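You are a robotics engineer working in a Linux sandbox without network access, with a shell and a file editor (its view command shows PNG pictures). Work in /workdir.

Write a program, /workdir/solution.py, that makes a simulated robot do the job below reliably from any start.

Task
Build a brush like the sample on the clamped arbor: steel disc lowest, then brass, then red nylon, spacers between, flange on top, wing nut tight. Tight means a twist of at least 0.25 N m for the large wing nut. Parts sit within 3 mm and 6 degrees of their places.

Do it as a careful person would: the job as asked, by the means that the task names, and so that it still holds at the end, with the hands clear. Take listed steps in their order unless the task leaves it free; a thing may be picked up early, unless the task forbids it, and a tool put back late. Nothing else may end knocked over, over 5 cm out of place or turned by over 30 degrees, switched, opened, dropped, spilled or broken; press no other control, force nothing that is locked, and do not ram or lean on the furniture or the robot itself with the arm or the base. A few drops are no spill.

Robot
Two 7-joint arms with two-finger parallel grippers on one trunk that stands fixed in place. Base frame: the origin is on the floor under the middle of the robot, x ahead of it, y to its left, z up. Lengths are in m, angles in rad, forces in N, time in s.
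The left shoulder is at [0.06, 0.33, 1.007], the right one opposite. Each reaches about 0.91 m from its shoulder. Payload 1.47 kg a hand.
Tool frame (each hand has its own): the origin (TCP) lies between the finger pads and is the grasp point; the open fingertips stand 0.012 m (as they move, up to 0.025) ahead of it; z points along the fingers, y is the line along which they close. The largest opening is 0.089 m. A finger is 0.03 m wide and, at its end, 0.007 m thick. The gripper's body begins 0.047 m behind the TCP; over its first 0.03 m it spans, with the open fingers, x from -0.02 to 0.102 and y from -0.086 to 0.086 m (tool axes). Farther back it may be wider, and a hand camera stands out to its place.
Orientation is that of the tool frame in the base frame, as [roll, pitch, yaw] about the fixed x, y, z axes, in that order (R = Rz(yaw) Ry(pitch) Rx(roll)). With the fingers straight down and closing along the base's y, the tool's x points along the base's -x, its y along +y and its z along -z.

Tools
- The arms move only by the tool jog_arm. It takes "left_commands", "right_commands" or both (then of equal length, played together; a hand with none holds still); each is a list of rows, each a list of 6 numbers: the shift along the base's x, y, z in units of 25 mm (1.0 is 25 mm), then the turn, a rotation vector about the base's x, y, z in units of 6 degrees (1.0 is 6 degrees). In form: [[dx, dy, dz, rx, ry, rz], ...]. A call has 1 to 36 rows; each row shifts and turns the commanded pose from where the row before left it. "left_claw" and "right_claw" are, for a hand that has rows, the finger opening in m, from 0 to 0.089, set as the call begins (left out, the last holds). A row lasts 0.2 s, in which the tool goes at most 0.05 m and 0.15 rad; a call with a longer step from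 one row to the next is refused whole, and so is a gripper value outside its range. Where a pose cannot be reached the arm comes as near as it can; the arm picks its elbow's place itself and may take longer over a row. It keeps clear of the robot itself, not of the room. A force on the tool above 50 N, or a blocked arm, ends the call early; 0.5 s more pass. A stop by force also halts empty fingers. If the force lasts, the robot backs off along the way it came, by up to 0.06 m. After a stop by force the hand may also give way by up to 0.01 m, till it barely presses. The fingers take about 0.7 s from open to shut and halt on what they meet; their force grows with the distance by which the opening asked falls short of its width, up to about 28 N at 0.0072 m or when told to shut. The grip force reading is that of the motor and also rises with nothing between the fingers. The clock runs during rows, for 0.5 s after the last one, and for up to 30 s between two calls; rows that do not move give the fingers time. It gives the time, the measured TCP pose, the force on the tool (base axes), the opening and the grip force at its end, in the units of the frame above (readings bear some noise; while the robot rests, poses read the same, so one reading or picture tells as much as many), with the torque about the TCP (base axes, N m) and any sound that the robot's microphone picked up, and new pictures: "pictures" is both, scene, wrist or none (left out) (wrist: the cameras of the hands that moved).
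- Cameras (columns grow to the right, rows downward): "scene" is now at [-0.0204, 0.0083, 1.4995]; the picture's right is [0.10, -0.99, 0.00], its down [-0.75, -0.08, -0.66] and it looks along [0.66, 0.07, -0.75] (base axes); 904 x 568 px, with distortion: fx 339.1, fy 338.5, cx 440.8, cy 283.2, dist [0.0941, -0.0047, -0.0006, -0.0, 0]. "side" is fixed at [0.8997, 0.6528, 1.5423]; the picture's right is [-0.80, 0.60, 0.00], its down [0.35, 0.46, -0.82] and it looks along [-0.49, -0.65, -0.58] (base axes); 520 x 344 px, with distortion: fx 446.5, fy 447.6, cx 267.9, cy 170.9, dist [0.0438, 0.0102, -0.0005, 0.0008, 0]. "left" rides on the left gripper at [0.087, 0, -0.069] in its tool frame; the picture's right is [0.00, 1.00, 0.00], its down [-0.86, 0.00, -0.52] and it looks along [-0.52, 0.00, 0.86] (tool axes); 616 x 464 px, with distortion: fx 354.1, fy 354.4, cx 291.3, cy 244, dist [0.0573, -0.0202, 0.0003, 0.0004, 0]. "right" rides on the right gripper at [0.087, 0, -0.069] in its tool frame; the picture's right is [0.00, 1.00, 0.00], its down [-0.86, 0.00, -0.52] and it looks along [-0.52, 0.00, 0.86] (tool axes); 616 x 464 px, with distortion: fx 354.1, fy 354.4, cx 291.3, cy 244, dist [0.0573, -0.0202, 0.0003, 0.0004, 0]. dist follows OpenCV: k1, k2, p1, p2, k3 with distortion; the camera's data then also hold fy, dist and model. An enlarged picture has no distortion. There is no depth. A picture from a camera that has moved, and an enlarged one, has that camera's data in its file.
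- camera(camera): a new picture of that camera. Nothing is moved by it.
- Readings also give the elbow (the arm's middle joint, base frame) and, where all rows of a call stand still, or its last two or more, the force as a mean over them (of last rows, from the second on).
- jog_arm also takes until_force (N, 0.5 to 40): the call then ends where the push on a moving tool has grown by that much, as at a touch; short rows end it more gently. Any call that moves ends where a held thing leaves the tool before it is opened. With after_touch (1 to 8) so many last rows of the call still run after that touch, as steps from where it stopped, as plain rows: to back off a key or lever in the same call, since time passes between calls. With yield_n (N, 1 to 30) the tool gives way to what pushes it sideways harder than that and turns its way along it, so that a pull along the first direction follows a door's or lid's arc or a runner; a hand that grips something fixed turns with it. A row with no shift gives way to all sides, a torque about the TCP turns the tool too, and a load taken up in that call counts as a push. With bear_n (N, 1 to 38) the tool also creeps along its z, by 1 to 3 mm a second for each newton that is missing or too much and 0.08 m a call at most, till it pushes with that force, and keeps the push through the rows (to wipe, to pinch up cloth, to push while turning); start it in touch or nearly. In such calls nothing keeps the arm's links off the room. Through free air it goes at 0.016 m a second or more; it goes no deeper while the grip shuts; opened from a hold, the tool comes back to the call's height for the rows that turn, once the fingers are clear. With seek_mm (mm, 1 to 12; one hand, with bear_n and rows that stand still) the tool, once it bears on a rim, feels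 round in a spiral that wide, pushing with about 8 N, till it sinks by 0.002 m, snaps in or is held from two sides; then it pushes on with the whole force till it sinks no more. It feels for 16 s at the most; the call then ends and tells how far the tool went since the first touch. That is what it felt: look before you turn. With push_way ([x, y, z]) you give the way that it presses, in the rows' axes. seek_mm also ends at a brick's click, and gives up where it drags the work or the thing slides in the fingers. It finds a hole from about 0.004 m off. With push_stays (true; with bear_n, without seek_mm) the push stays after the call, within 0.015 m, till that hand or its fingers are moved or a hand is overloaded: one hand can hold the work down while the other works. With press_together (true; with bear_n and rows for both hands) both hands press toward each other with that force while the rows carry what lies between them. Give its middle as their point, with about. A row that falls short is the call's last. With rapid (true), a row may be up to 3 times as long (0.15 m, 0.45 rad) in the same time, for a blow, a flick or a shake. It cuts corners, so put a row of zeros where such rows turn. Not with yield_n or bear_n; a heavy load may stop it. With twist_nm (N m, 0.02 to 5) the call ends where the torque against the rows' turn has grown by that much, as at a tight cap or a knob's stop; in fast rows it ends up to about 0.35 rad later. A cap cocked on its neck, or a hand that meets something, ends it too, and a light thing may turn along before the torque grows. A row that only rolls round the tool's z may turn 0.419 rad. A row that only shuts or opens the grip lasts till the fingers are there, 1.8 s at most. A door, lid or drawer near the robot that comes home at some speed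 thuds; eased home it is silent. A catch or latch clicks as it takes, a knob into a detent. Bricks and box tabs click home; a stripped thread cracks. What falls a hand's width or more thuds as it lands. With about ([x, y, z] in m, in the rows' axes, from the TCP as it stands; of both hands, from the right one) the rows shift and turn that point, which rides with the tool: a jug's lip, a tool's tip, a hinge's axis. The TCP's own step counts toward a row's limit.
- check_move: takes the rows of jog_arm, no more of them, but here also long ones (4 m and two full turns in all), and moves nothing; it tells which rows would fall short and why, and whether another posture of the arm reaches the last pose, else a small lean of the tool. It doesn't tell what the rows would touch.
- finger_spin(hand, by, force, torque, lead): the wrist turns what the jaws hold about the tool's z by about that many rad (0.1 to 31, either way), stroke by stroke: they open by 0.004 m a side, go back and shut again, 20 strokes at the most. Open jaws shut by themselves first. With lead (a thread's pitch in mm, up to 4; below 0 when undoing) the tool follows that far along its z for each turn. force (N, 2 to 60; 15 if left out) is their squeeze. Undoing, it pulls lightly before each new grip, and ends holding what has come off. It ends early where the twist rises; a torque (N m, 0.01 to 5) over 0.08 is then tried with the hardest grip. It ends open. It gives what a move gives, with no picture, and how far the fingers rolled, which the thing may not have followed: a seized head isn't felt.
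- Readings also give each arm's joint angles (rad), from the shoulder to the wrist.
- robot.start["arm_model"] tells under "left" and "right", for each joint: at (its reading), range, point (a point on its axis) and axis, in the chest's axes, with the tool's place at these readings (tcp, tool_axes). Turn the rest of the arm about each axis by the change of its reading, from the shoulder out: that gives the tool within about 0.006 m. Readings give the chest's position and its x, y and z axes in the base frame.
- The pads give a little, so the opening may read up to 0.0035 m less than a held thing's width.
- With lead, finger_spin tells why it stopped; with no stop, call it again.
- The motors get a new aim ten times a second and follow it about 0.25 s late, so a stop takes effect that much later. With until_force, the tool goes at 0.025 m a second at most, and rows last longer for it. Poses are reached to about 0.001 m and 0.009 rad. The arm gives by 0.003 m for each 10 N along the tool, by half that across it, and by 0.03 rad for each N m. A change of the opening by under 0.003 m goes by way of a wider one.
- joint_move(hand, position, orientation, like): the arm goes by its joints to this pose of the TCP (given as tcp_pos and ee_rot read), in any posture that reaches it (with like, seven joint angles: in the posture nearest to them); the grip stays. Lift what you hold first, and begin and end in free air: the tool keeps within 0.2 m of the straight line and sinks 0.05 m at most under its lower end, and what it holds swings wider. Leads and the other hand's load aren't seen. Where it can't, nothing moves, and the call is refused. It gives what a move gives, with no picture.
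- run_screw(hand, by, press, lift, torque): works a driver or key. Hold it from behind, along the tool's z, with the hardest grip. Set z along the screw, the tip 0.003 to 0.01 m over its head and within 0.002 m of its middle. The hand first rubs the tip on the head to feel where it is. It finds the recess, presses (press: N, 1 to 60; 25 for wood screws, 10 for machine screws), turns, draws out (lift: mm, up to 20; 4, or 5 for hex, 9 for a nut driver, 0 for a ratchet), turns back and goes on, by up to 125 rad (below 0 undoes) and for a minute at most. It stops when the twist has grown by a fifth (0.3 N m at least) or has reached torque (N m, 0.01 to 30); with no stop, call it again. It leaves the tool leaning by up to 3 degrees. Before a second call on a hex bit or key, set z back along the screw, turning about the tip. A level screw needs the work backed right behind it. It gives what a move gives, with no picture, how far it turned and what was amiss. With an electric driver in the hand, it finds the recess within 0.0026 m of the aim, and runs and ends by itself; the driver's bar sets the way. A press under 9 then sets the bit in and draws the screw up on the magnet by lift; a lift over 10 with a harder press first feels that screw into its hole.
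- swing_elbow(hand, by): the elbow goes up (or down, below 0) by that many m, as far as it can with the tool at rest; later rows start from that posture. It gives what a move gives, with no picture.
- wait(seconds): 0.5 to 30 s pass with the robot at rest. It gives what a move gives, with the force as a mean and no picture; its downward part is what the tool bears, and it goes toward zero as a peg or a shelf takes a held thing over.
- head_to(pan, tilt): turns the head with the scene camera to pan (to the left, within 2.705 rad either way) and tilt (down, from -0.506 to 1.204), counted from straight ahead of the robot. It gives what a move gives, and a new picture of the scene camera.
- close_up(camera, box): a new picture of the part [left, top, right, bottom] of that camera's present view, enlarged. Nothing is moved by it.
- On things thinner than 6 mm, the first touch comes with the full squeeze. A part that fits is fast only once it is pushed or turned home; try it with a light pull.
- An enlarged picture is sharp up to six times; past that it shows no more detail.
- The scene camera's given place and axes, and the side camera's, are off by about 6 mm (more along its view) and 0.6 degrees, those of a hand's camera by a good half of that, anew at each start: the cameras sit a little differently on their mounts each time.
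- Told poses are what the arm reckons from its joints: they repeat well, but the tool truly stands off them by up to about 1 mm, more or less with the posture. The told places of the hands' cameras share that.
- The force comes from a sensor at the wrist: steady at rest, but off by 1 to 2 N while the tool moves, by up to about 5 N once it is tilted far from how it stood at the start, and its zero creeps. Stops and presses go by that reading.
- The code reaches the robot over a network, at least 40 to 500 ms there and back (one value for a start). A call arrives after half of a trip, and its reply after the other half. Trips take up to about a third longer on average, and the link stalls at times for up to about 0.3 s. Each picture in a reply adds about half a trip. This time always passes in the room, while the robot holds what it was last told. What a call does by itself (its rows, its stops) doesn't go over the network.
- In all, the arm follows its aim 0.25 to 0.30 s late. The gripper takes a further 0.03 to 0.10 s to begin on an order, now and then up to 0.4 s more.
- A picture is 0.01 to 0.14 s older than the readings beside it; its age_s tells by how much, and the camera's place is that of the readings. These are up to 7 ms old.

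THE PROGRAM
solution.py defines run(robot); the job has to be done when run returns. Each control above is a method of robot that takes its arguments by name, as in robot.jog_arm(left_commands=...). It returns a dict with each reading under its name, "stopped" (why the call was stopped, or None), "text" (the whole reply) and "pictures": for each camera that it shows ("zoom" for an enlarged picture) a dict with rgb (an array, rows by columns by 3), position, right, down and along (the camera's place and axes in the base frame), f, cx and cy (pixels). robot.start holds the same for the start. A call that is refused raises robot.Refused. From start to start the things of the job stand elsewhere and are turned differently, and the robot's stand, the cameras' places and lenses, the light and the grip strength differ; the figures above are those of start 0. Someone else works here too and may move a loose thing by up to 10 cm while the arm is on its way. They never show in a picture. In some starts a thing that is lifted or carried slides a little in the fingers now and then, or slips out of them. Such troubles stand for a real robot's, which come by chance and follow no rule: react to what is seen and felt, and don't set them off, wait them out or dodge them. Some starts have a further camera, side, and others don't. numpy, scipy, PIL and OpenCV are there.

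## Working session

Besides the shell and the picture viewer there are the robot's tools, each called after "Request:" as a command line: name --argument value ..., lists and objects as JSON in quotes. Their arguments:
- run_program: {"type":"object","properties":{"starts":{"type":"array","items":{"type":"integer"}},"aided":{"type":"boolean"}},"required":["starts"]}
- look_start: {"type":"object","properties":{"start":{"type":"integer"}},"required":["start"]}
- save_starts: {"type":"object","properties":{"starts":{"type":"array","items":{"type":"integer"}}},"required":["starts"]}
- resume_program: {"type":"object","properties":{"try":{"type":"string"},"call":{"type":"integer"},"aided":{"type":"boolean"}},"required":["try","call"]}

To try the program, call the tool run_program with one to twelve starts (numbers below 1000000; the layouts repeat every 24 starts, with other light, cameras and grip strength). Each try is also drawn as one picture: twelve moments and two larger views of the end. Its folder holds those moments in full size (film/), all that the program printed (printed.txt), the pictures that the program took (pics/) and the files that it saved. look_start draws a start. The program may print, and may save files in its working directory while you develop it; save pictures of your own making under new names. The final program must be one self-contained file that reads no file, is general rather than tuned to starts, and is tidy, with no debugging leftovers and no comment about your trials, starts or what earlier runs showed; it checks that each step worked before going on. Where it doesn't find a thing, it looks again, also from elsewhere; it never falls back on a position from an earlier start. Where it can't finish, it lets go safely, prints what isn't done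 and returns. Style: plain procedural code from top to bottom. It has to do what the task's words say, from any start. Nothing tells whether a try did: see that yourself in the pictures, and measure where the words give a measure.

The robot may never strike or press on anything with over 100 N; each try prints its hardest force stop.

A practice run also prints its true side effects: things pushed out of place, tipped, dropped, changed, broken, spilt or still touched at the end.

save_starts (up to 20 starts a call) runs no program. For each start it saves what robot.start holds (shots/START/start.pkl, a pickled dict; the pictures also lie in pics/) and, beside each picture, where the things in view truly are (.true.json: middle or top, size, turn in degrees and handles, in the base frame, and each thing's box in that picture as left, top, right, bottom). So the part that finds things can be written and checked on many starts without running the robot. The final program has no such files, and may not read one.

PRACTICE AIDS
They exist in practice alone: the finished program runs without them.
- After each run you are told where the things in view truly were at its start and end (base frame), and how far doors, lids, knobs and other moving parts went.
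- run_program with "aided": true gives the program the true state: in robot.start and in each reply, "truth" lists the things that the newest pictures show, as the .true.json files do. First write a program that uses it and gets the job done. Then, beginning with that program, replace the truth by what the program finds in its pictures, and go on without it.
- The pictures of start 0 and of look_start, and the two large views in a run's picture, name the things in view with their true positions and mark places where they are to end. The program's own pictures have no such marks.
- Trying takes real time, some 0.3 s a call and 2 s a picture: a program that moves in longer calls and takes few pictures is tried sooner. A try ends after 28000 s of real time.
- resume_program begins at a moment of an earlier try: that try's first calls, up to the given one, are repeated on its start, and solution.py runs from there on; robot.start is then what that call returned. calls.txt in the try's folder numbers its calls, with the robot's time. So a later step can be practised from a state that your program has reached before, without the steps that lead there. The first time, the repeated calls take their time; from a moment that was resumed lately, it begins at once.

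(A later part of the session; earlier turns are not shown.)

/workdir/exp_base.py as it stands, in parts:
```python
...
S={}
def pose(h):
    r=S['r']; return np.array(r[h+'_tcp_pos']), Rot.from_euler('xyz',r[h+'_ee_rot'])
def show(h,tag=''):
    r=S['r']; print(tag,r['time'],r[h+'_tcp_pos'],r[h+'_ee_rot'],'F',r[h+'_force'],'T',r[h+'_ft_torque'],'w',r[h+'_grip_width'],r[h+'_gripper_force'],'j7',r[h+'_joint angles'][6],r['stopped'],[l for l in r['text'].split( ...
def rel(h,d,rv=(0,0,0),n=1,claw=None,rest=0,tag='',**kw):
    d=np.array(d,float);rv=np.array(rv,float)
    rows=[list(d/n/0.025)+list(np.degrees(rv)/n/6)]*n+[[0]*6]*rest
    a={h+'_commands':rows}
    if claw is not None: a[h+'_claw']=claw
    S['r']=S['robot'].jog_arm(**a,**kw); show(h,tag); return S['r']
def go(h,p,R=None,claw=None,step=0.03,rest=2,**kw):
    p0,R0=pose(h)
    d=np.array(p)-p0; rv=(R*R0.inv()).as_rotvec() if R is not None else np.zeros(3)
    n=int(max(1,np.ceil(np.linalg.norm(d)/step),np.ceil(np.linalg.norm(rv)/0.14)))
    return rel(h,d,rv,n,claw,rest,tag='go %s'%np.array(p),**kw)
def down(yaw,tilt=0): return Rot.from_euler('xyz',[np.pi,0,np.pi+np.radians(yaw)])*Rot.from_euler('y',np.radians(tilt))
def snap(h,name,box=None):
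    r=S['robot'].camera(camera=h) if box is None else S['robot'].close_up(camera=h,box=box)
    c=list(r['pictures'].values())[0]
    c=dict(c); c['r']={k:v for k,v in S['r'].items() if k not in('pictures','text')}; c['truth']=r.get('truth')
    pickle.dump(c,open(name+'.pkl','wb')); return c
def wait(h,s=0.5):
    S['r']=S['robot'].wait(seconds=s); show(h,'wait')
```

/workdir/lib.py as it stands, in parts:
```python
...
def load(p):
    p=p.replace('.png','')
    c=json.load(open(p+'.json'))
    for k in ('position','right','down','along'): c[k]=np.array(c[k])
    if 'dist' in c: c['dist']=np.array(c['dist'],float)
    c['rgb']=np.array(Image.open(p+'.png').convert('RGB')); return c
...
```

View /workdir/pics/a.png

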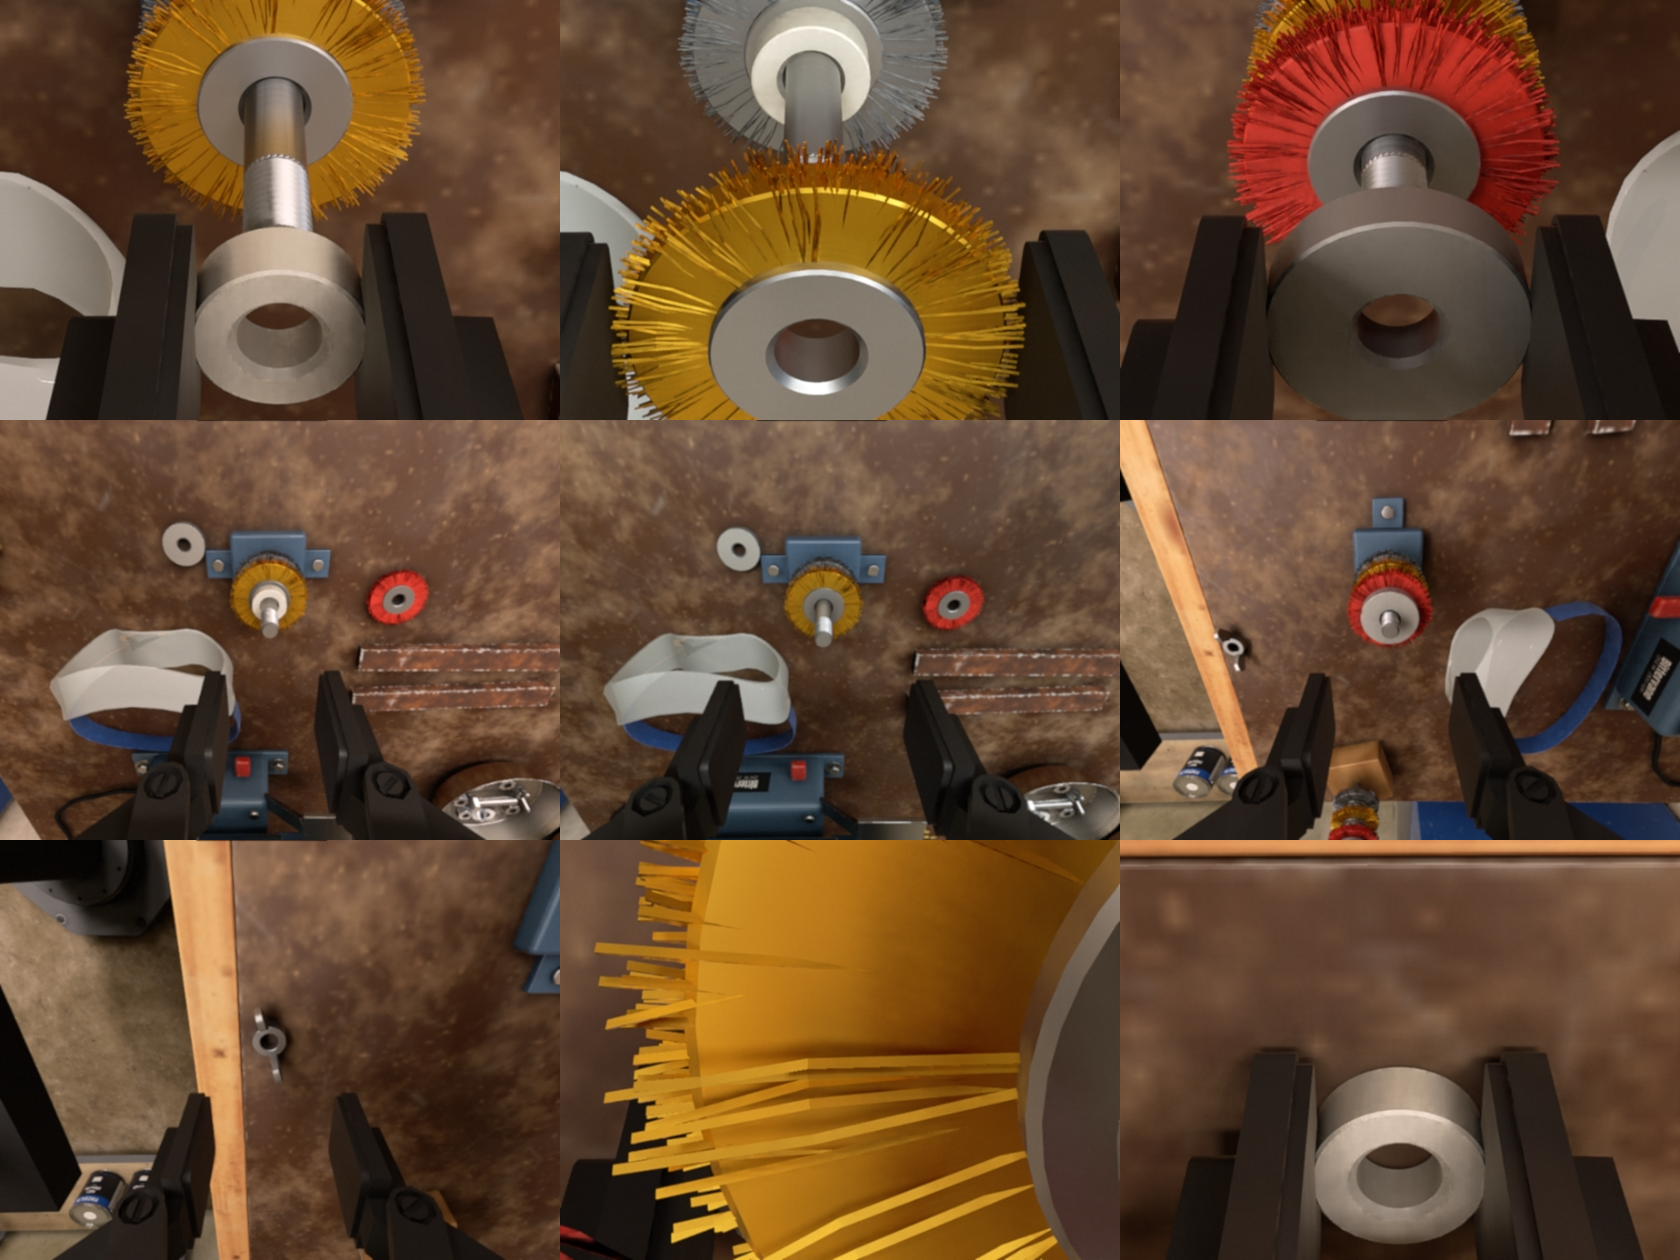

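```bash
cd /workdir; cat exp_base.py > solution.py; cat >> solution.py <<'E'
def tip(w): return np.interp(w,[0,.02,.035,.05,.07,.0888],[.0244,.0255,.0247,.0232,.019,.0123])
def truth(n): return [(t['centre'],t['yaw'],t['tilt'],t['foot_top_z']) for t in S['r']['truth'] if n in t['name']]
def run(robot):
    S['robot']=robot; h='right'; S['r']=robot.wait(seconds=.5)
    p=(.447,-.138); w=.019; yaw=-74
    go(h,[*p,.93],down(yaw),claw=w+.014)
    zt=.85+tip(w)+.002
    go(h,[*p,zt],step=.01); rel(h,(0,0,0),n=3,claw=w-.012); snap(h,'b',[180,200,420,400])
    go(h,[*p,1.03]); go(h,[.595,-.06,1.03],down(-10)); go(h,[.595,-.06,1.005],pictures='wrist'); snap(h,'c',[180,200,420,400]); print(truth('wing'))
    rel(h,(0,0,-.02),n=20,until_force=4); wait(h); print(truth('wing')); snap(h,'d',[180,200,420,400])
    for k in range(5):
        rel(h,(0,0,0),(0,0,-np.pi/3),n=4,bear_n=4); print(truth('wing'))
    snap(h,'e',[180,200,420,400])
    rel(h,(0,0,.003),n=6,until_force=5); print(truth('wing'))
E
```

```text
(no output)
```

Request:
resume_program --try "006_start0" --call 96 --aided true

```text
start 0: the program ran to its end; ended at 187 s after 19 calls; force stops 0; side effects: wb nut is still touched; picture: runs/007_start0/film.png
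truly, at the start (base frame, m): steel brush disc middle [0.479, -0.029, 0.855], turned -123.0 degrees; arbor spacer middle [0.475, -0.191, 0.854], turned -98.0 degrees; brass brush disc middle [0.593, 0.186, 0.855], turned -115.0 degrees; arbor spacer middle [0.469, 0.062, 0.854], turned -167.0 degrees; nylon brush disc middle [0.626, 0.055, 0.855], turned -12.0 degrees; clamping flange middle [0.578, -0.128, 0.854], turned -118.0 degrees; large wing nut middle [0.447, -0.138, 0.861], turned -74.0 degrees; mounted brush sample middle [0.558, -0.319, 0.915], turned -76.0 degrees
truly, at the end (base frame, m): steel brush disc middle [0.595, -0.06, 0.905], turned -123.0 degrees; arbor spacer middle [0.595, -0.061, 0.914], turned -103.0 degrees; brass brush disc middle [0.595, -0.06, 0.924], turned -115.0 degrees; arbor spacer middle [0.595, -0.06, 0.933], turned -166.0 degrees; nylon brush disc middle [0.595, -0.061, 0.943], turned -36.0 degrees; clamping flange middle [0.595, -0.06, 0.952], turned -118.0 degrees; large wing nut middle [0.595, -0.06, 0.975], turned 49.0 degrees; safety goggles middle [0.73, -0.17, 0.887], turned -90.0 degrees; wire wheel switch middle [0.817, -0.088, 0.885], turned to -0.0 degrees (shut 0.0, open 35.0); steel bar middle [0.69, 0.13, 0.856], turned -90.0 degrees; steel bar middle [0.74, 0.13, 0.856], turned -87.0 degrees; mounted brush sample middle [0.558, -0.319, 0.915], turned -76.0 degrees; wire wheel middle [0.9, 0.001, 0.98], turned to 0.0 degrees (shut 0.0, open 360.0); washer middle [0.872, 0.197, 0.865], turned 128.0 degrees; nut middle [0.9, 0.183, 0.868], turned 139.0 degrees; nut middle [0.865, 0.228, 0.868], turned -121.0 degrees
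truly, parts that move: wire wheel switch turns from 0 (shut) to 35 (open) degrees: -0 at the start, -0 to -0 on the way, -0 at the end; wire wheel turns from 0 (shut) to 360 (open) degrees: 0 at the start, 0 to 0 on the way, 0 at the end
ne []
go [ 0.447  -0.138   0.8774] 164.3 [0.4471, -0.1377, 0.8777] [-3.138, 0.001, 1.852] F [0.2, -0.1, -0.3] T [0.01, 0.03, 0.01] w 0.0327 0.1 j7 -1.389 None []
 165.7 [0.4471, -0.1377, 0.8778] [-3.138, 0.001, 1.852] F [0.2, 0.0, -0.1] T [0.01, 0.02, 0.01] w 0.0188 27.5 j7 -1.389 None []
go [ 0.447 -0.138  1.03 ] 168.1 [0.4468, -0.1381, 1.03] [-3.138, 0.001, 1.852] F [0.2, 0.0, -0.6] T [0.0, 0.02, 0.0] w 0.0188 27.5 j7 -1.326 None []
go [ 0.595 -0.06   1.03 ] 170.8 [0.5948, -0.0594, 1.0303] [3.138, -0.002, 2.965] F [0.3, -0.2, -0.8] T [0.02, 0.05, 0.01] w 0.0188 27.9 j7 -2.594 None []
go [ 0.595 -0.06   1.005] 172.0 [0.595, -0.0605, 1.0048] [3.14, -0.002, 2.964] F [0.0, -0.1, -0.3] T [0.01, -0.01, 0.01] w 0.0188 28.1 j7 -2.609 None []
[([0.595, -0.061, 0.988], -11.0, 0, [0.977, 0.999])]
 176.4 [0.5948, -0.06, 0.9929] [3.14, -0.002, 2.964] F [0.1, 0.2, 0.1] T [-0.02, -0.02, 0.01] w 0.0188 27.9 j7 -2.609 stopped in row 17 (right hand): the force on the tool changed by as much as was asked; the commanded pose now lies on the row's line, as far along as the tool got ["stopped in row 17 (right hand): the force on the tool changed by as much as was asked; the commanded pose now lies on the row's line, as far along as the tool got"]
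wait 177.5 [0.5948, -0.06, 0.9929] [3.14, -0.002, 2.964] F [0.1, 0.1, 0.1] T [-0.01, -0.02, 0.0] w 0.0188 27.7 j7 -2.609 None []
[([0.595, -0.06, 0.976], -11.0, 0, [0.965, 0.987])]
 179.1 [0.5949, -0.0599, 0.9927] [3.14, -0.002, 1.921] F [-1.0, -0.5, 3.5] T [-0.04, 0.11, 0.04] w 0.0188 27.7 j7 -1.6 None []
[([0.595, -0.06, 0.976], -71.0, 0, [0.965, 0.987])]
 180.6 [0.595, -0.0599, 0.9924] [3.14, -0.005, 0.871] F [-1.6, -1.1, 3.8] T [0.01, 0.09, 0.04] w 0.0188 27.9 j7 -0.586 None []
[([0.595, -0.06, 0.975], -131.0, 0, [0.964, 0.987])]
 182.0 [0.5953, -0.0603, 0.992] [-3.14, -0.002, -0.173] F [-0.8, -0.8, 4.3] T [-0.05, 0.13, 0.06] w 0.0188 27.7 j7 0.412 None []
[([0.595, -0.06, 0.975], 170.0, 0, [0.964, 0.986])]
 183.4 [0.5952, -0.0604, 0.9918] [-3.14, -0.002, -1.222] F [-0.5, -0.3, 2.8] T [0.0, 0.09, 0.05] w 0.0188 27.6 j7 1.41 None []
[([0.595, -0.06, 0.975], 109.0, 0, [0.964, 0.986])]
 184.9 [0.595, -0.0605, 0.9915] [3.14, 0.003, -2.267] F [-1.3, -0.8, 2.6] T [0.04, 0.1, 0.05] w 0.0188 27.8 j7 2.396 None []
[([0.595, -0.06, 0.975], 50.0, 0, [0.964, 0.986])]
 186.9 [0.595, -0.0605, 0.9915] [-3.141, 0.003, -2.27] F [0.5, 0.2, -2.3] T [0.01, -0.04, -0.02] w 0.0188 28.2 j7 2.4 None []
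[([0.595, -0.06, 0.975], 49.0, 0, [0.964, 0.986])]
```

```bash
cd /workdir; cat runs/007_start0/calls.txt | tail -8; cat > pk.py <<'E'
import pickle,sys,cv2,numpy as np
ims=[cv2.resize(pickle.load(open(f,'rb'))['rgb'],(616,464)) for f in sys.argv[2:]]
n=int(sys.argv[1])
while len(ims)%n: ims.append(ims[0]*0)
cv2.imwrite('/workdir/pics/a.png',np.vstack([np.hstack(ims[k:k+n]) for k in range(0,len(ims),n)])[...,::-1])
E
python3 pk.py 2 runs/007_start0/{b,c,d,e}.pkl
```

```text
108 177.6 s close_up
109 179.1 s jog_arm
110 180.6 s jog_arm
111 182.0 s jog_arm
112 183.4 s jog_arm
113 184.9 s jog_arm
114 185.0 s close_up
115 186.9 s jog_arm
```

View /workdir/pics/a.png

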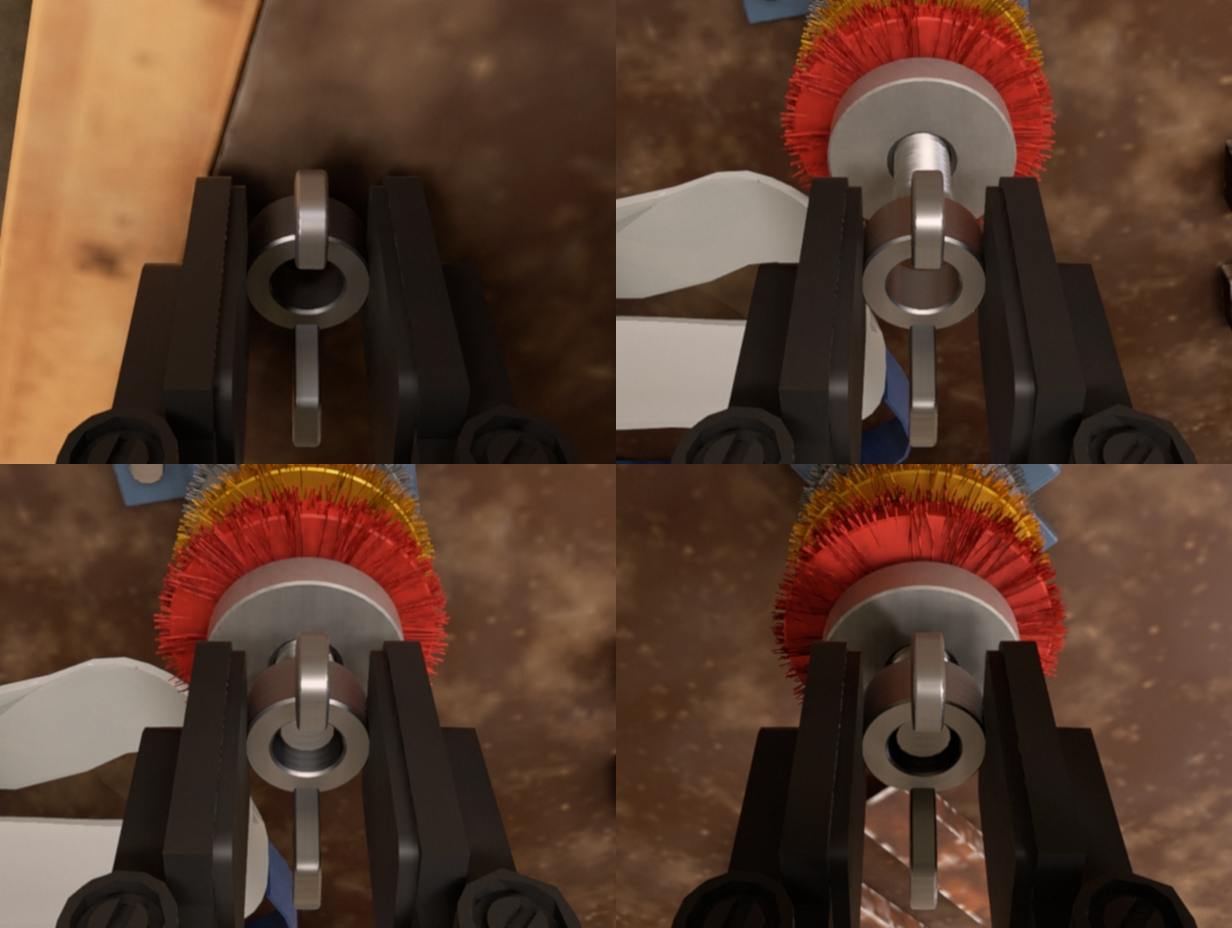

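```bash
cd /workdir; cat exp_base.py > solution.py; cat >> solution.py <<'E'
def truth(n): return [(t['centre'],t['yaw'],t['tilt'],t['foot_top_z']) for t in S['r']['truth'] if n in t['name']]
def run(robot):
    S['robot']=robot; h='right'; S['r']=robot.wait(seconds=.5); show(h)
    for k in range(16):
        rel(h,(0,0,0),n=1,claw=.062); 
        rel(h,(0,0,0),(0,0,np.pi),n=9,rest=1)
        rel(h,(0,0,0),n=1,claw=.0)
        r=rel(h,(0,0,-.00075),(0,0,-np.pi),n=16,twist_nm=.12); print(truth('wing'))
        if r['stopped']: break
    wait(h)
    for k in range(14):
        r=rel(h,(0,0,0),(0,0,-np.radians(4)),n=2,rest=2); print(truth('wing'))
        if abs(r['right_ft_torque'][2])>1.3: break
    snap(h,'e',[180,200,420,400])
E
```

```text
(no output)
```

Request:
resume_program --try "007_start0" --call 114 --aided true

```text
start 0: the program ran to its end; ended at 313 s after 61 calls; force stops 0; side effects: wb nut is still touched; picture: runs/008_start0/film.png
truly, at the start (base frame, m): steel brush disc middle [0.479, -0.029, 0.855], turned -123.0 degrees; arbor spacer middle [0.475, -0.191, 0.854], turned -98.0 degrees; brass brush disc middle [0.593, 0.186, 0.855], turned -115.0 degrees; arbor spacer middle [0.469, 0.062, 0.854], turned -167.0 degrees; nylon brush disc middle [0.626, 0.055, 0.855], turned -12.0 degrees; clamping flange middle [0.578, -0.128, 0.854], turned -118.0 degrees; large wing nut middle [0.447, -0.138, 0.861], turned -74.0 degrees; mounted brush sample middle [0.558, -0.319, 0.915], turned -76.0 degrees
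truly, at the end (base frame, m): steel brush disc middle [0.595, -0.06, 0.905], turned -123.0 degrees; brass brush disc middle [0.595, -0.06, 0.924], turned -115.0 degrees; nylon brush disc middle [0.595, -0.061, 0.943], turned -36.0 degrees; clamping flange middle [0.595, -0.06, 0.952], turned -118.0 degrees; large wing nut middle [0.595, -0.06, 0.967], turned 2.0 degrees; safety goggles middle [0.73, -0.17, 0.887], turned -90.0 degrees; wire wheel switch middle [0.817, -0.088, 0.885], turned to -0.0 degrees (shut 0.0, open 35.0); steel bar middle [0.69, 0.13, 0.856], turned -90.0 degrees; steel bar middle [0.74, 0.13, 0.856], turned -87.0 degrees; mounted brush sample middle [0.558, -0.319, 0.915], turned -76.0 degrees; wire wheel middle [0.9, 0.001, 0.98], turned to 0.0 degrees (shut 0.0, open 360.0); washer middle [0.872, 0.197, 0.865], turned 128.0 degrees; nut middle [0.9, 0.183, 0.868], turned 139.0 degrees; nut middle [0.865, 0.228, 0.868], turned -121.0 degrees; bolt middle [0.898, 0.222, 0.873], turned 90.0 degrees; steel parts dish middle [0.9, 0.22, 0.871], turned -90.0 degrees
truly, parts that move: wire wheel switch turns from 0 (shut) to 35 (open) degrees: -0 at the start, -0 to -0 on the way, -0 at the end; wire wheel turns from 0 (shut) to 360 (open) degrees: 0 at the start, 0 to 0 on the way, 0 at the end
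1, -0.0597, 0.9923] [3.142, -0.005, 0.808] F [-0.2, 0.2, 0.1] T [-0.12, -0.13, 0.16] w 0.0092 27.7 j7 -0.478 None []
[([0.595, -0.06, 0.967], 51.0, 0, [0.956, 0.978])]
 295.7 [0.5953, -0.0596, 0.9923] [-3.141, -0.005, 0.744] F [1.1, 0.0, -0.2] T [-0.07, 0.1, 0.25] w 0.0092 27.7 j7 -0.415 None []
[([0.595, -0.06, 0.967], 51.0, 0, [0.956, 0.978])]
 297.2 [0.5955, -0.0594, 0.9923] [-3.141, -0.005, 0.67] F [1.1, 0.2, -0.2] T [0.06, 0.07, 0.16] w 0.0096 28.0 j7 -0.344 None []
[([0.595, -0.06, 0.967], 48.0, 0, [0.956, 0.978])]
 298.6 [0.5958, -0.0594, 0.9926] [-3.141, -0.007, 0.594] F [3.5, 1.1, -0.6] T [0.03, 0.03, 0.18] w 0.0096 27.8 j7 -0.271 None []
[([0.595, -0.06, 0.967], 44.0, 0, [0.956, 0.978])]
 300.1 [0.5961, -0.0593, 0.9926] [-3.142, -0.007, 0.529] F [3.1, 1.3, -0.8] T [-0.01, -0.1, 0.18] w 0.0096 27.9 j7 -0.209 None []
[([0.595, -0.06, 0.967], 40.0, 0, [0.956, 0.978])]
 301.5 [0.5965, -0.0591, 0.9921] [-3.141, -0.007, 0.455] F [2.7, 1.2, -0.6] T [0.06, -0.14, 0.16] w 0.0096 28.0 j7 -0.138 None []
[([0.595, -0.06, 0.967], 36.0, 0, [0.956, 0.978])]
 303.0 [0.5967, -0.0592, 0.9921] [-3.142, -0.011, 0.388] F [3.2, 1.5, -0.7] T [-0.06, -0.07, 0.13] w 0.0096 28.2 j7 -0.072 None []
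[([0.595, -0.06, 0.967], 31.0, 0, [0.956, 0.978])]
 304.4 [0.5972, -0.0592, 0.9925] [3.138, -0.007, 0.314] F [6.0, 1.6, -1.2] T [0.13, -0.11, 0.08] w 0.0096 28.2 j7 0.0 None []
[([0.595, -0.06, 0.967], 27.0, 0, [0.956, 0.978])]
 305.9 [0.5976, -0.0593, 0.9925] [3.14, -0.009, 0.244] F [6.1, 1.8, -0.8] T [-0.07, -0.14, 0.2] w 0.0092 28.0 j7 0.066 None []
[([0.595, -0.06, 0.967], 23.0, 0, [0.956, 0.978])]
 307.3 [0.5975, -0.0596, 0.9923] [3.141, -0.014, 0.178] F [5.9, 1.8, -0.8] T [0.06, -0.07, 0.26] w 0.0096 28.1 j7 0.129 None []
[([0.595, -0.06, 0.967], 19.0, 0, [0.956, 0.978])]
 308.8 [0.5978, -0.0598, 0.9924] [-3.138, -0.014, 0.112] F [8.4, 2.9, -1.9] T [0.04, -0.15, 0.24] w 0.0096 27.5 j7 0.192 None []
[([0.595, -0.06, 0.967], 15.0, 0, [0.956, 0.978])]
 310.2 [0.5984, -0.06, 0.9923] [-3.138, -0.016, 0.038] F [8.6, 2.7, -2.1] T [0.02, -0.13, 0.22] w 0.0096 27.9 j7 0.248 None []
[([0.595, -0.06, 0.967], 11.0, 0, [0.956, 0.978])]
 311.7 [0.5987, -0.0602, 0.9922] [3.14, -0.016, -0.033] F [8.2, 1.5, -1.9] T [0.01, -0.17, 0.17] w 0.0096 28.0 j7 0.321 None []
[([0.595, -0.06, 0.967], 6.0, 0, [0.956, 0.978])]
 313.1 [0.599, -0.0603, 0.9924] [3.14, -0.016, -0.105] F [11.0, 2.2, -2.9] T [-0.06, -0.26, 0.14] w 0.0096 27.8 j7 0.387 None []
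[([0.595, -0.06, 0.967], 2.0, 0, [0.956, 0.978])]
```

```bash
cd /workdir; sed 's/stopped in row/STOP/; s/\["stopped.*//; s/\["STOP.*//' runs/008_start0/printed.txt | cut -c1-250 | awk 'NR<12 || NR>44'
```

```text
 186.2 [0.5948, -0.0601, 0.9916] [3.142, 0.005, -2.271] F [-1.6, -0.3, 2.8] T [-0.02, 0.03, 0.04] w 0.0188 28.2 j7 2.398 None []
 187.4 [0.5948, -0.0607, 0.9889] [3.142, 0.001, -2.265] F [0.2, -0.2, -0.3] T [0.03, 0.03, 0.01] w 0.062 0.0 j7 2.393 None []
 190.1 [0.5951, -0.0599, 0.9894] [3.138, 0.002, 0.874] F [0.2, 0.0, -0.1] T [0.0, 0.03, 0.0] w 0.062 0.0 j7 -0.546 None []
 191.3 [0.5947, -0.0602, 0.9896] [3.14, 0.002, 0.873] F [-1.0, 0.6, -0.2] T [0.01, 0.06, 0.0] w 0.0188 27.5 j7 -0.546 None []
 196.8 [0.5953, -0.06, 0.9887] [3.138, 0.004, -2.267] F [0.1, 2.9, -0.2] T [0.02, -0.04, 0.04] w 0.0188 27.6 j7 2.398 None []
[([0.595, -0.06, 0.974], -130.0, 0, [0.963, 0.985])]
 198.0 [0.5947, -0.0602, 0.9893] [-3.138, -0.002, -2.271] F [0.3, -0.1, -0.2] T [0.02, 0.03, 0.01] w 0.062 0.1 j7 2.407 None []
 200.7 [0.5948, -0.0606, 0.9889] [3.14, 0.0, 0.873] F [0.5, -0.1, -0.2] T [0.02, 0.07, 0.01] w 0.062 0.0 j7 -0.553 None []
 201.9 [0.5946, -0.0605, 0.9895] [-3.142, 0.0, 0.873] F [-0.3, 0.4, 0.8] T [0.04, -0.01, 0.0] w 0.0188 27.9 j7 -0.552 None []
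 206.5 [0.5954, -0.0598, 0.9888] [3.14, 0.003, -2.269] F [-0.4, 2.6, -0.2] T [0.01, -0.02, 0.04] w 0.0188 28.2 j7 2.395 None []
[([0.595, -0.06, 0.973], 50.0, 0, [0.962, 0.984])]
 276.1 [0.595, -0.06, 0.9883] [3.137, -0.002, -2.267] F [-0.2, -0.4, -0.1] T [0.03, 0.01, -0.04] w 0.0188 28.4 j7 2.398 None []
[([0.595, -0.06, 0.968], -129.0, 0, [0.957, 0.979])]
 277.4 [0.5957, -0.0605, 0.9898] [3.138, 0.0, -2.267] F [0.1, -0.1, -0.2] T [0.01, 0.01, 0.01] w 0.062 0.1 j7 2.398 None []
 280.0 [0.5947, -0.0605, 0.9895] [3.138, 0.0, 0.878] F [0.0, 0.0, -0.1] T [-0.01, 0.01, 0.0] w 0.062 0.0 j7 -0.552 None []
 281.3 [0.5946, -0.0605, 0.9895] [3.14, 0.0, 0.876] F [0.2, 0.2, 0.0] T [-0.03, 0.02, 0.01] w 0.0188 27.8 j7 -0.552 None []
 285.5 [0.5953, -0.0597, 0.9887] [3.14, 0.007, -2.27] F [0.6, 2.9, 0.1] T [0.05, 0.02, 0.04] w 0.0188 28.3 j7 2.403 None []
[([0.595, -0.06, 0.967], 51.0, 0, [0.956, 0.978])]
 286.8 [0.5955, -0.0601, 0.9891] [3.14, 0.0, -2.266] F [0.0, 0.1, -0.3] T [-0.02, 0.0, 0.0] w 0.062 0.0 j7 2.402 None []
 289.4 [0.5952, -0.0602, 0.9892] [3.14, 0.003, 0.878] F [0.4, 0.1, 0.0] T [-0.03, 0.05, 0.0] w 0.062 0.0 j7 -0.548 None []
 290.8 [0.5952, -0.0596, 0.9925] [3.14, -0.002, 0.878] F [-1.2, 0.9, 4.5] T [-0.06, 0.04, -0.02] w 0.0096 27.9 j7 -0.546 None []
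 291.7 [0.5951, -0.0598, 0.9923] [3.141, -0.003, 0.866] F [0.3, 1.0, -0.1] T [-0.09, -0.11, -0.27] w 0.0096 28.2 j7 -0.534 STOP 2 (right hand): the torque grew by the amount asked; the commanded pose is now the measured one ['stopped in row 2 (right 
[([0.595, -0.06, 0.967], 51.0, 0, [0.956, 0.978])]
wait 292.8 [0.595, -0.0598, 0.9923] [3.141, -0.005, 0.868] F [-1.0, 0.4, 0.7] T [-0.16, 0.09, -0.11] w 0.0096 27.3 j7 -0.534 None []
 294.3 [0.5951, -0.0597, 0.9923] [3.142, -0.005, 0.808] F [-0.2, 0.2, 0.1] T [-0.12, -0.13, 0.16] w 0.0092 27.7 j7 -0.478 None []
[([0.595, -0.06, 0.967], 51.0, 0, [0.956, 0.978])]
 295.7 [0.5953, -0.0596, 0.9923] [-3.141, -0.005, 0.744] F [1.1, 0.0, -0.2] T [-0.07, 0.1, 0.25] w 0.0092 27.7 j7 -0.415 None []
[([0.595, -0.06, 0.967], 51.0, 0, [0.956, 0.978])]
 297.2 [0.5955, -0.0594, 0.9923] [-3.141, -0.005, 0.67] F [1.1, 0.2, -0.2] T [0.06, 0.07, 0.16] w 0.0096 28.0 j7 -0.344 None []
[([0.595, -0.06, 0.967], 48.0, 0, [0.956, 0.978])]
 298.6 [0.5958, -0.0594, 0.9926] [-3.141, -0.007, 0.594] F [3.5, 1.1, -0.6] T [0.03, 0.03, 0.18] w 0.0096 27.8 j7 -0.271 None []
[([0.595, -0.06, 0.967], 44.0, 0, [0.956, 0.978])]
 300.1 [0.5961, -0.0593, 0.9926] [-3.142, -0.007, 0.529] F [3.1, 1.3, -0.8] T [-0.01, -0.1, 0.18] w 0.0096 27.9 j7 -0.209 None []
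[([0.595, -0.06, 0.967], 40.0, 0, [0.956, 0.978])]
 301.5 [0.5965, -0.0591, 0.9921] [-3.141, -0.007, 0.455] F [2.7, 1.2, -0.6] T [0.06, -0.14, 0.16] w 0.0096 28.0 j7 -0.138 None []
[([0.595, -0.06, 0.967], 36.0, 0, [0.956, 0.978])]
 303.0 [0.5967, -0.0592, 0.9921] [-3.142, -0.011, 0.388] F [3.2, 1.5, -0.7] T [-0.06, -0.07, 0.13] w 0.0096 28.2 j7 -0.072 None []
[([0.595, -0.06, 0.967], 31.0, 0, [0.956, 0.978])]
 304.4 [0.5972, -0.0592, 0.9925] [3.138, -0.007, 0.314] F [6.0, 1.6, -1.2] T [0.13, -0.11, 0.08] w 0.0096 28.2 j7 0.0 None []
[([0.595, -0.06, 0.967], 27.0, 0, [0.956, 0.978])]
 305.9 [0.5976, -0.0593, 0.9925] [3.14, -0.009, 0.244] F [6.1, 1.8, -0.8] T [-0.07, -0.14, 0.2] w 0.0092 28.0 j7 0.066 None []
[([0.595, -0.06, 0.967], 23.0, 0, [0.956, 0.978])]
 307.3 [0.5975, -0.0596, 0.9923] [3.141, -0.014, 0.178] F [5.9, 1.8, -0.8] T [0.06, -0.07, 0.26] w 0.0096 28.1 j7 0.129 None []
[([0.595, -0.06, 0.967], 19.0, 0, [0.956, 0.978])]
 308.8 [0.5978, -0.0598, 0.9924] [-3.138, -0.014, 0.112] F [8.4, 2.9, -1.9] T [0.04, -0.15, 0.24] w 0.0096 27.5 j7 0.192 None []
[([0.595, -0.06, 0.967], 15.0, 0, [0.956, 0.978])]
 310.2 [0.5984, -0.06, 0.9923] [-3.138, -0.016, 0.038] F [8.6, 2.7, -2.1] T [0.02, -0.13, 0.22] w 0.0096 27.9 j7 0.248 None []
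[([0.595, -0.06, 0.967], 11.0, 0, [0.956, 0.978])]
 311.7 [0.5987, -0.0602, 0.9922] [3.14, -0.016, -0.033] F [8.2, 1.5, -1.9] T [0.01, -0.17, 0.17] w 0.0096 28.0 j7 0.321 None []
[([0.595, -0.06, 0.967], 6.0, 0, [0.956, 0.978])]
 313.1 [0.599, -0.0603, 0.9924] [3.14, -0.016, -0.105] F [11.0, 2.2, -2.9] T [-0.06, -0.26, 0.14] w 0.0096 27.8 j7 0.387 None []
[([0.595, -0.06, 0.967], 2.0, 0, [0.956, 0.978])]
```

```bash
cd /workdir; grep "^\[(" runs/008_start0/printed.txt | head -13; sed -i 's/,r\[.stopped.\],\[l for l in r\[.text.\].split(.\\n.) if not l.startswith((.left.,.right.,.chest.,.head.,.time.))\])/,[l[:150] for l in r["text"].split("\\n") if not l.startswith(("left","right_","right j","chest","head","time"))])/' exp_base.py; cat exp_base.py > solution.py; cat >> solution.py <<'E'
def truth(n): return [(t['centre'],t['yaw'],t['tilt'],t['foot_top_z']) for t in S['r']['truth'] if n in t['name']]
def run(robot):
    S['robot']=robot; h='right'; S['r']=robot.wait(seconds=.5); show(h)
    z=.9915
    for k in range(16):
        rel(h,(0,0,0),n=1,claw=.062); 
        rel(h,(.595,-.06,z)-pose(h)[0],(0,0,np.pi),n=9,rest=1)
        rel(h,(0,0,0),n=1,claw=.0)
        r=rel(h,(0,0,-.00075),(0,0,-np.pi),n=16,twist_nm=.12); print(truth('wing')); z-=.00075
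        if r['stopped']: break
    wait(h)
    for k in range(22):
        r=rel(h,(0,0,0),(0,0,-np.radians(4)),n=2,rest=2); print(truth('wing'))
        if abs(r['right_ft_torque'][2])>1.3: break
    snap(h,'e',[180,200,420,400])
E
```

```text
[([0.595, -0.06, 0.974], -130.0, 0, [0.963, 0.985])]
[([0.595, -0.06, 0.973], 50.0, 0, [0.962, 0.984])]
[([0.595, -0.06, 0.972], -130.0, 0, [0.961, 0.984])]
[([0.595, -0.06, 0.972], 50.0, 0, [0.961, 0.983])]
[([0.595, -0.06, 0.971], -129.0, 0, [0.96, 0.982])]
[([0.595, -0.06, 0.97], 51.0, 0, [0.959, 0.981])]
[([0.595, -0.06, 0.969], -129.0, 0, [0.958, 0.981])]
[([0.595, -0.06, 0.969], 51.0, 0, [0.958, 0.98])]
[([0.595, -0.06, 0.968], -129.0, 0, [0.957, 0.979])]
[([0.595, -0.06, 0.967], 51.0, 0, [0.956, 0.978])]
[([0.595, -0.06, 0.967], 51.0, 0, [0.956, 0.978])]
[([0.595, -0.06, 0.967], 51.0, 0, [0.956, 0.978])]
[([0.595, -0.06, 0.967], 51.0, 0, [0.956, 0.978])]
```

Request:
resume_program --try "007_start0" --call 114 --aided true

```text
start 0: the program ran to its end; ended at 323 s after 65 calls; force stops 0; side effects: wb nut is still touched; picture: runs/009_start0/film.png
truly, at the start (base frame, m): steel brush disc middle [0.479, -0.029, 0.855], turned -123.0 degrees; arbor spacer middle [0.475, -0.191, 0.854], turned -98.0 degrees; brass brush disc middle [0.593, 0.186, 0.855], turned -115.0 degrees; arbor spacer middle [0.469, 0.062, 0.854], turned -167.0 degrees; nylon brush disc middle [0.626, 0.055, 0.855], turned -12.0 degrees; clamping flange middle [0.578, -0.128, 0.854], turned -118.0 degrees; large wing nut middle [0.447, -0.138, 0.861], turned -74.0 degrees; mounted brush sample middle [0.558, -0.319, 0.915], turned -76.0 degrees
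truly, at the end (base frame, m): steel brush disc middle [0.595, -0.06, 0.905], turned -123.0 degrees; brass brush disc middle [0.595, -0.06, 0.924], turned -115.0 degrees; nylon brush disc middle [0.595, -0.061, 0.943], turned -36.0 degrees; clamping flange middle [0.595, -0.06, 0.952], turned -118.0 degrees; large wing nut middle [0.595, -0.06, 0.967], turned 66.0 degrees; safety goggles middle [0.73, -0.17, 0.887], turned -90.0 degrees; wire wheel switch middle [0.817, -0.088, 0.885], turned to -0.0 degrees (shut 0.0, open 35.0); steel bar middle [0.69, 0.13, 0.856], turned -90.0 degrees; steel bar middle [0.74, 0.13, 0.856], turned -87.0 degrees; mounted brush sample middle [0.558, -0.319, 0.915], turned -76.0 degrees; wire wheel middle [0.9, 0.001, 0.98], turned to 0.0 degrees (shut 0.0, open 360.0); washer middle [0.872, 0.197, 0.865], turned 128.0 degrees; nut middle [0.9, 0.183, 0.868], turned 139.0 degrees; nut middle [0.865, 0.228, 0.868], turned -121.0 degrees; bolt middle [0.898, 0.222, 0.873], turned 90.0 degrees; steel parts dish middle [0.9, 0.22, 0.871], turned -90.0 degrees
truly, parts that move: wire wheel switch turns from 0 (shut) to 35 (open) degrees: -0 at the start, -0 to -0 on the way, -0 at the end; wire wheel turns from 0 (shut) to 360 (open) degrees: 0 at the start, 0 to 0 on the way, 0 at the end

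[([0.595, -0.06, 0.967], 123.0, 0, [0.956, 0.979])]
 304.2 [0.5931, -0.0541, 0.9839] [-3.119, 0.009, -1.351] F [10.4, 5.4, -0.2] T [0.16, -0.07, 0.11] w 0.0185 28.3 j7 1.599 []
[([0.595, -0.06, 0.967], 119.0, 0, [0.956, 0.979])]
 305.7 [0.5935, -0.0541, 0.9838] [-3.121, 0.011, -1.423] F [12.7, 6.3, -0.2] T [0.12, -0.28, 0.13] w 0.0185 28.6 j7 1.665 []
[([0.595, -0.06, 0.967], 115.0, 0, [0.956, 0.979])]
 307.1 [0.594, -0.054, 0.9839] [-3.123, 0.012, -1.491] F [12.3, 6.2, 0.0] T [0.21, -0.2, 0.12] w 0.0185 27.8 j7 1.73 []
[([0.595, -0.06, 0.967], 111.0, 0, [0.956, 0.979])]
 308.6 [0.5944, -0.0538, 0.984] [-3.121, 0.014, -1.56] F [15.5, 7.0, -0.3] T [0.2, -0.26, 0.13] w 0.0185 28.1 j7 1.794 []
[([0.595, -0.06, 0.967], 107.0, 0, [0.956, 0.979])]
 310.0 [0.5948, -0.0539, 0.984] [-3.121, 0.016, -1.632] F [15.2, 6.5, -0.5] T [0.17, -0.26, 0.13] w 0.0185 28.4 j7 1.862 []
[([0.595, -0.06, 0.967], 102.0, 0, [0.956, 0.978])]
 311.4 [0.5951, -0.0541, 0.9838] [-3.119, 0.019, -1.703] F [17.3, 7.9, 0.0] T [0.2, -0.29, 0.12] w 0.0185 27.5 j7 1.93 []
[([0.595, -0.06, 0.967], 98.0, 0, [0.956, 0.978])]
 312.9 [0.5954, -0.0541, 0.9837] [-3.117, 0.019, -1.77] F [17.9, 7.8, -0.2] T [0.2, -0.3, 0.15] w 0.0185 27.7 j7 1.995 []
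[([0.595, -0.06, 0.967], 94.0, 0, [0.956, 0.978])]
 314.4 [0.5958, -0.0542, 0.9838] [-3.117, 0.017, -1.84] F [18.5, 7.5, -0.2] T [0.24, -0.25, 0.15] w 0.0185 28.2 j7 2.061 []
[([0.595, -0.06, 0.967], 90.0, 0, [0.956, 0.978])]
 315.8 [0.5962, -0.0544, 0.9838] [-3.115, 0.021, -1.909] F [18.0, 6.5, -0.2] T [0.2, -0.25, 0.14] w 0.0185 28.0 j7 2.128 []
[([0.595, -0.06, 0.967], 86.0, 0, [0.956, 0.978])]
 317.2 [0.5968, -0.0547, 0.9839] [-3.117, 0.019, -1.983] F [20.2, 6.8, -0.1] T [0.21, -0.36, 0.15] w 0.0185 27.9 j7 2.197 []
[([0.595, -0.06, 0.967], 82.0, 0, [0.956, 0.978])]
 318.7 [0.5971, -0.055, 0.9839] [-3.119, 0.023, -2.054] F [19.9, 7.2, -0.1] T [0.15, -0.44, 0.13] w 0.0185 28.2 j7 2.264 []
[([0.595, -0.06, 0.967], 78.0, 0, [0.956, 0.978])]
 320.1 [0.5972, -0.0553, 0.984] [-3.122, 0.026, -2.121] F [20.0, 7.1, -0.2] T [0.16, -0.39, 0.12] w 0.0185 28.2 j7 2.323 []
[([0.595, -0.06, 0.967], 74.0, 0, [0.956, 0.978])]
 321.6 [0.5969, -0.0559, 0.9842] [-3.117, 0.028, -2.19] F [21.9, 6.0, 0.0] T [0.16, -0.45, 0.12] w 0.0185 27.8 j7 2.391 []
[([0.595, -0.06, 0.967], 70.0, 0, [0.956, 0.978])]
 323.0 [0.5969, -0.0567, 0.9843] [-3.117, 0.028, -2.259] F [18.7, 4.7, -0.1] T [0.11, -0.42, 0.1] w 0.0185 27.7 j7 2.457 []
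[([0.595, -0.06, 0.967], 66.0, 0, [0.956, 0.978])]
```

```bash
cd /workdir; cut -c1-200 runs/009_start0/printed.txt | awk 'NR>51' | sed 's/\[(\[0.595, -0.06, /   /' | paste -sd' ' | sed 's/ \([0-9][0-9][0-9]\.[0-9] \[\)/\n\1/g'
```

```text
wait
291.2 [0.5902, -0.056, 0.9841] [-3.131, 0.007, -0.729] F [-0.6, -0.1, 0.0] T [0.09, 0.01, -0.03] w 0.0185 28.3 j7 1.002 [] 
292.6 [0.5904, -0.0557, 0.9841] [-3.131, 0.007, -0.794] F [0.5, 0.9, -0.3] T [0.01, -0.01, 0.02] w 0.0185 28.3 j7 1.065 []    0.968], 150.0, 0, [0.956, 0.979])] 
294.1 [0.5908, -0.0552, 0.984] [-3.13, 0.007, -0.867] F [4.2, 3.1, -0.1] T [-0.08, 0.03, 0.06] w 0.0185 28.1 j7 1.133 []    0.968], 146.0, 0, [0.956, 0.979])] 
295.5 [0.5911, -0.055, 0.984] [-3.128, 0.009, -0.934] F [4.8, 2.7, -0.1] T [-0.05, 0.06, 0.07] w 0.0185 28.2 j7 1.197 []    0.968], 142.0, 0, [0.956, 0.979])] 
297.0 [0.5914, -0.0548, 0.9838] [-3.126, 0.009, -1.004] F [4.3, 2.6, -0.3] T [0.01, -0.02, 0.08] w 0.0185 27.9 j7 1.264 []    0.968], 138.0, 0, [0.956, 0.979])] 
298.4 [0.5918, -0.0545, 0.9838] [-3.126, 0.005, -1.077] F [5.8, 3.0, -0.1] T [0.07, -0.12, 0.09] w 0.0185 28.3 j7 1.337 []    0.968], 134.0, 0, [0.956, 0.979])] 
299.9 [0.592, -0.0545, 0.984] [-3.126, 0.009, -1.14] F [7.1, 4.7, -0.1] T [0.05, -0.11, 0.09] w 0.0185 27.4 j7 1.395 []    0.967], 131.0, 0, [0.956, 0.979])] 
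301.3 [0.5924, -0.0543, 0.984] [-3.128, 0.008, -1.21] F [7.7, 4.7, -0.2] T [0.12, -0.17, 0.08] w 0.0185 27.5 j7 1.463 []    0.967], 127.0, 0, [0.956, 0.979])] 
302.8 [0.5927, -0.0544, 0.984] [-3.119, 0.012, -1.281] F [10.0, 5.9, -0.1] T [0.04, -0.18, 0.12] w 0.0185 27.6 j7 1.529 []    0.967], 123.0, 0, [0.956, 0.979])] 
304.2 [0.5931, -0.0541, 0.9839] [-3.119, 0.009, -1.351] F [10.4, 5.4, -0.2] T [0.16, -0.07, 0.11] w 0.0185 28.3 j7 1.599 []    0.967], 119.0, 0, [0.956, 0.979])] 
305.7 [0.5935, -0.0541, 0.9838] [-3.121, 0.011, -1.423] F [12.7, 6.3, -0.2] T [0.12, -0.28, 0.13] w 0.0185 28.6 j7 1.665 []    0.967], 115.0, 0, [0.956, 0.979])] 
307.1 [0.594, -0.054, 0.9839] [-3.123, 0.012, -1.491] F [12.3, 6.2, 0.0] T [0.21, -0.2, 0.12] w 0.0185 27.8 j7 1.73 []    0.967], 111.0, 0, [0.956, 0.979])] 
308.6 [0.5944, -0.0538, 0.984] [-3.121, 0.014, -1.56] F [15.5, 7.0, -0.3] T [0.2, -0.26, 0.13] w 0.0185 28.1 j7 1.794 []    0.967], 107.0, 0, [0.956, 0.979])] 
310.0 [0.5948, -0.0539, 0.984] [-3.121, 0.016, -1.632] F [15.2, 6.5, -0.5] T [0.17, -0.26, 0.13] w 0.0185 28.4 j7 1.862 []    0.967], 102.0, 0, [0.956, 0.978])] 
311.4 [0.5951, -0.0541, 0.9838] [-3.119, 0.019, -1.703] F [17.3, 7.9, 0.0] T [0.2, -0.29, 0.12] w 0.0185 27.5 j7 1.93 []    0.967], 98.0, 0, [0.956, 0.978])] 
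312.9 [0.5954, -0.0541, 0.9837] [-3.117, 0.019, -1.77] F [17.9, 7.8, -0.2] T [0.2, -0.3, 0.15] w 0.0185 27.7 j7 1.995 []    0.967], 94.0, 0, [0.956, 0.978])] 
314.4 [0.5958, -0.0542, 0.9838] [-3.117, 0.017, -1.84] F [18.5, 7.5, -0.2] T [0.24, -0.25, 0.15] w 0.0185 28.2 j7 2.061 []    0.967], 90.0, 0, [0.956, 0.978])] 
315.8 [0.5962, -0.0544, 0.9838] [-3.115, 0.021, -1.909] F [18.0, 6.5, -0.2] T [0.2, -0.25, 0.14] w 0.0185 28.0 j7 2.128 []    0.967], 86.0, 0, [0.956, 0.978])] 
317.2 [0.5968, -0.0547, 0.9839] [-3.117, 0.019, -1.983] F [20.2, 6.8, -0.1] T [0.21, -0.36, 0.15] w 0.0185 27.9 j7 2.197 []    0.967], 82.0, 0, [0.956, 0.978])] 
318.7 [0.5971, -0.055, 0.9839] [-3.119, 0.023, -2.054] F [19.9, 7.2, -0.1] T [0.15, -0.44, 0.13] w 0.0185 28.2 j7 2.264 []    0.967], 78.0, 0, [0.956, 0.978])] 
320.1 [0.5972, -0.0553, 0.984] [-3.122, 0.026, -2.121] F [20.0, 7.1, -0.2] T [0.16, -0.39, 0.12] w 0.0185 28.2 j7 2.323 []    0.967], 74.0, 0, [0.956, 0.978])] 
321.6 [0.5969, -0.0559, 0.9842] [-3.117, 0.028, -2.19] F [21.9, 6.0, 0.0] T [0.16, -0.45, 0.12] w 0.0185 27.8 j7 2.391 []    0.967], 70.0, 0, [0.956, 0.978])] 
323.0 [0.5969, -0.0567, 0.9843] [-3.117, 0.028, -2.259] F [18.7, 4.7, -0.1] T [0.11, -0.42, 0.1] w 0.0185 27.7 j7 2.457 []    0.967], 66.0, 0, [0.956, 0.978])]
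```

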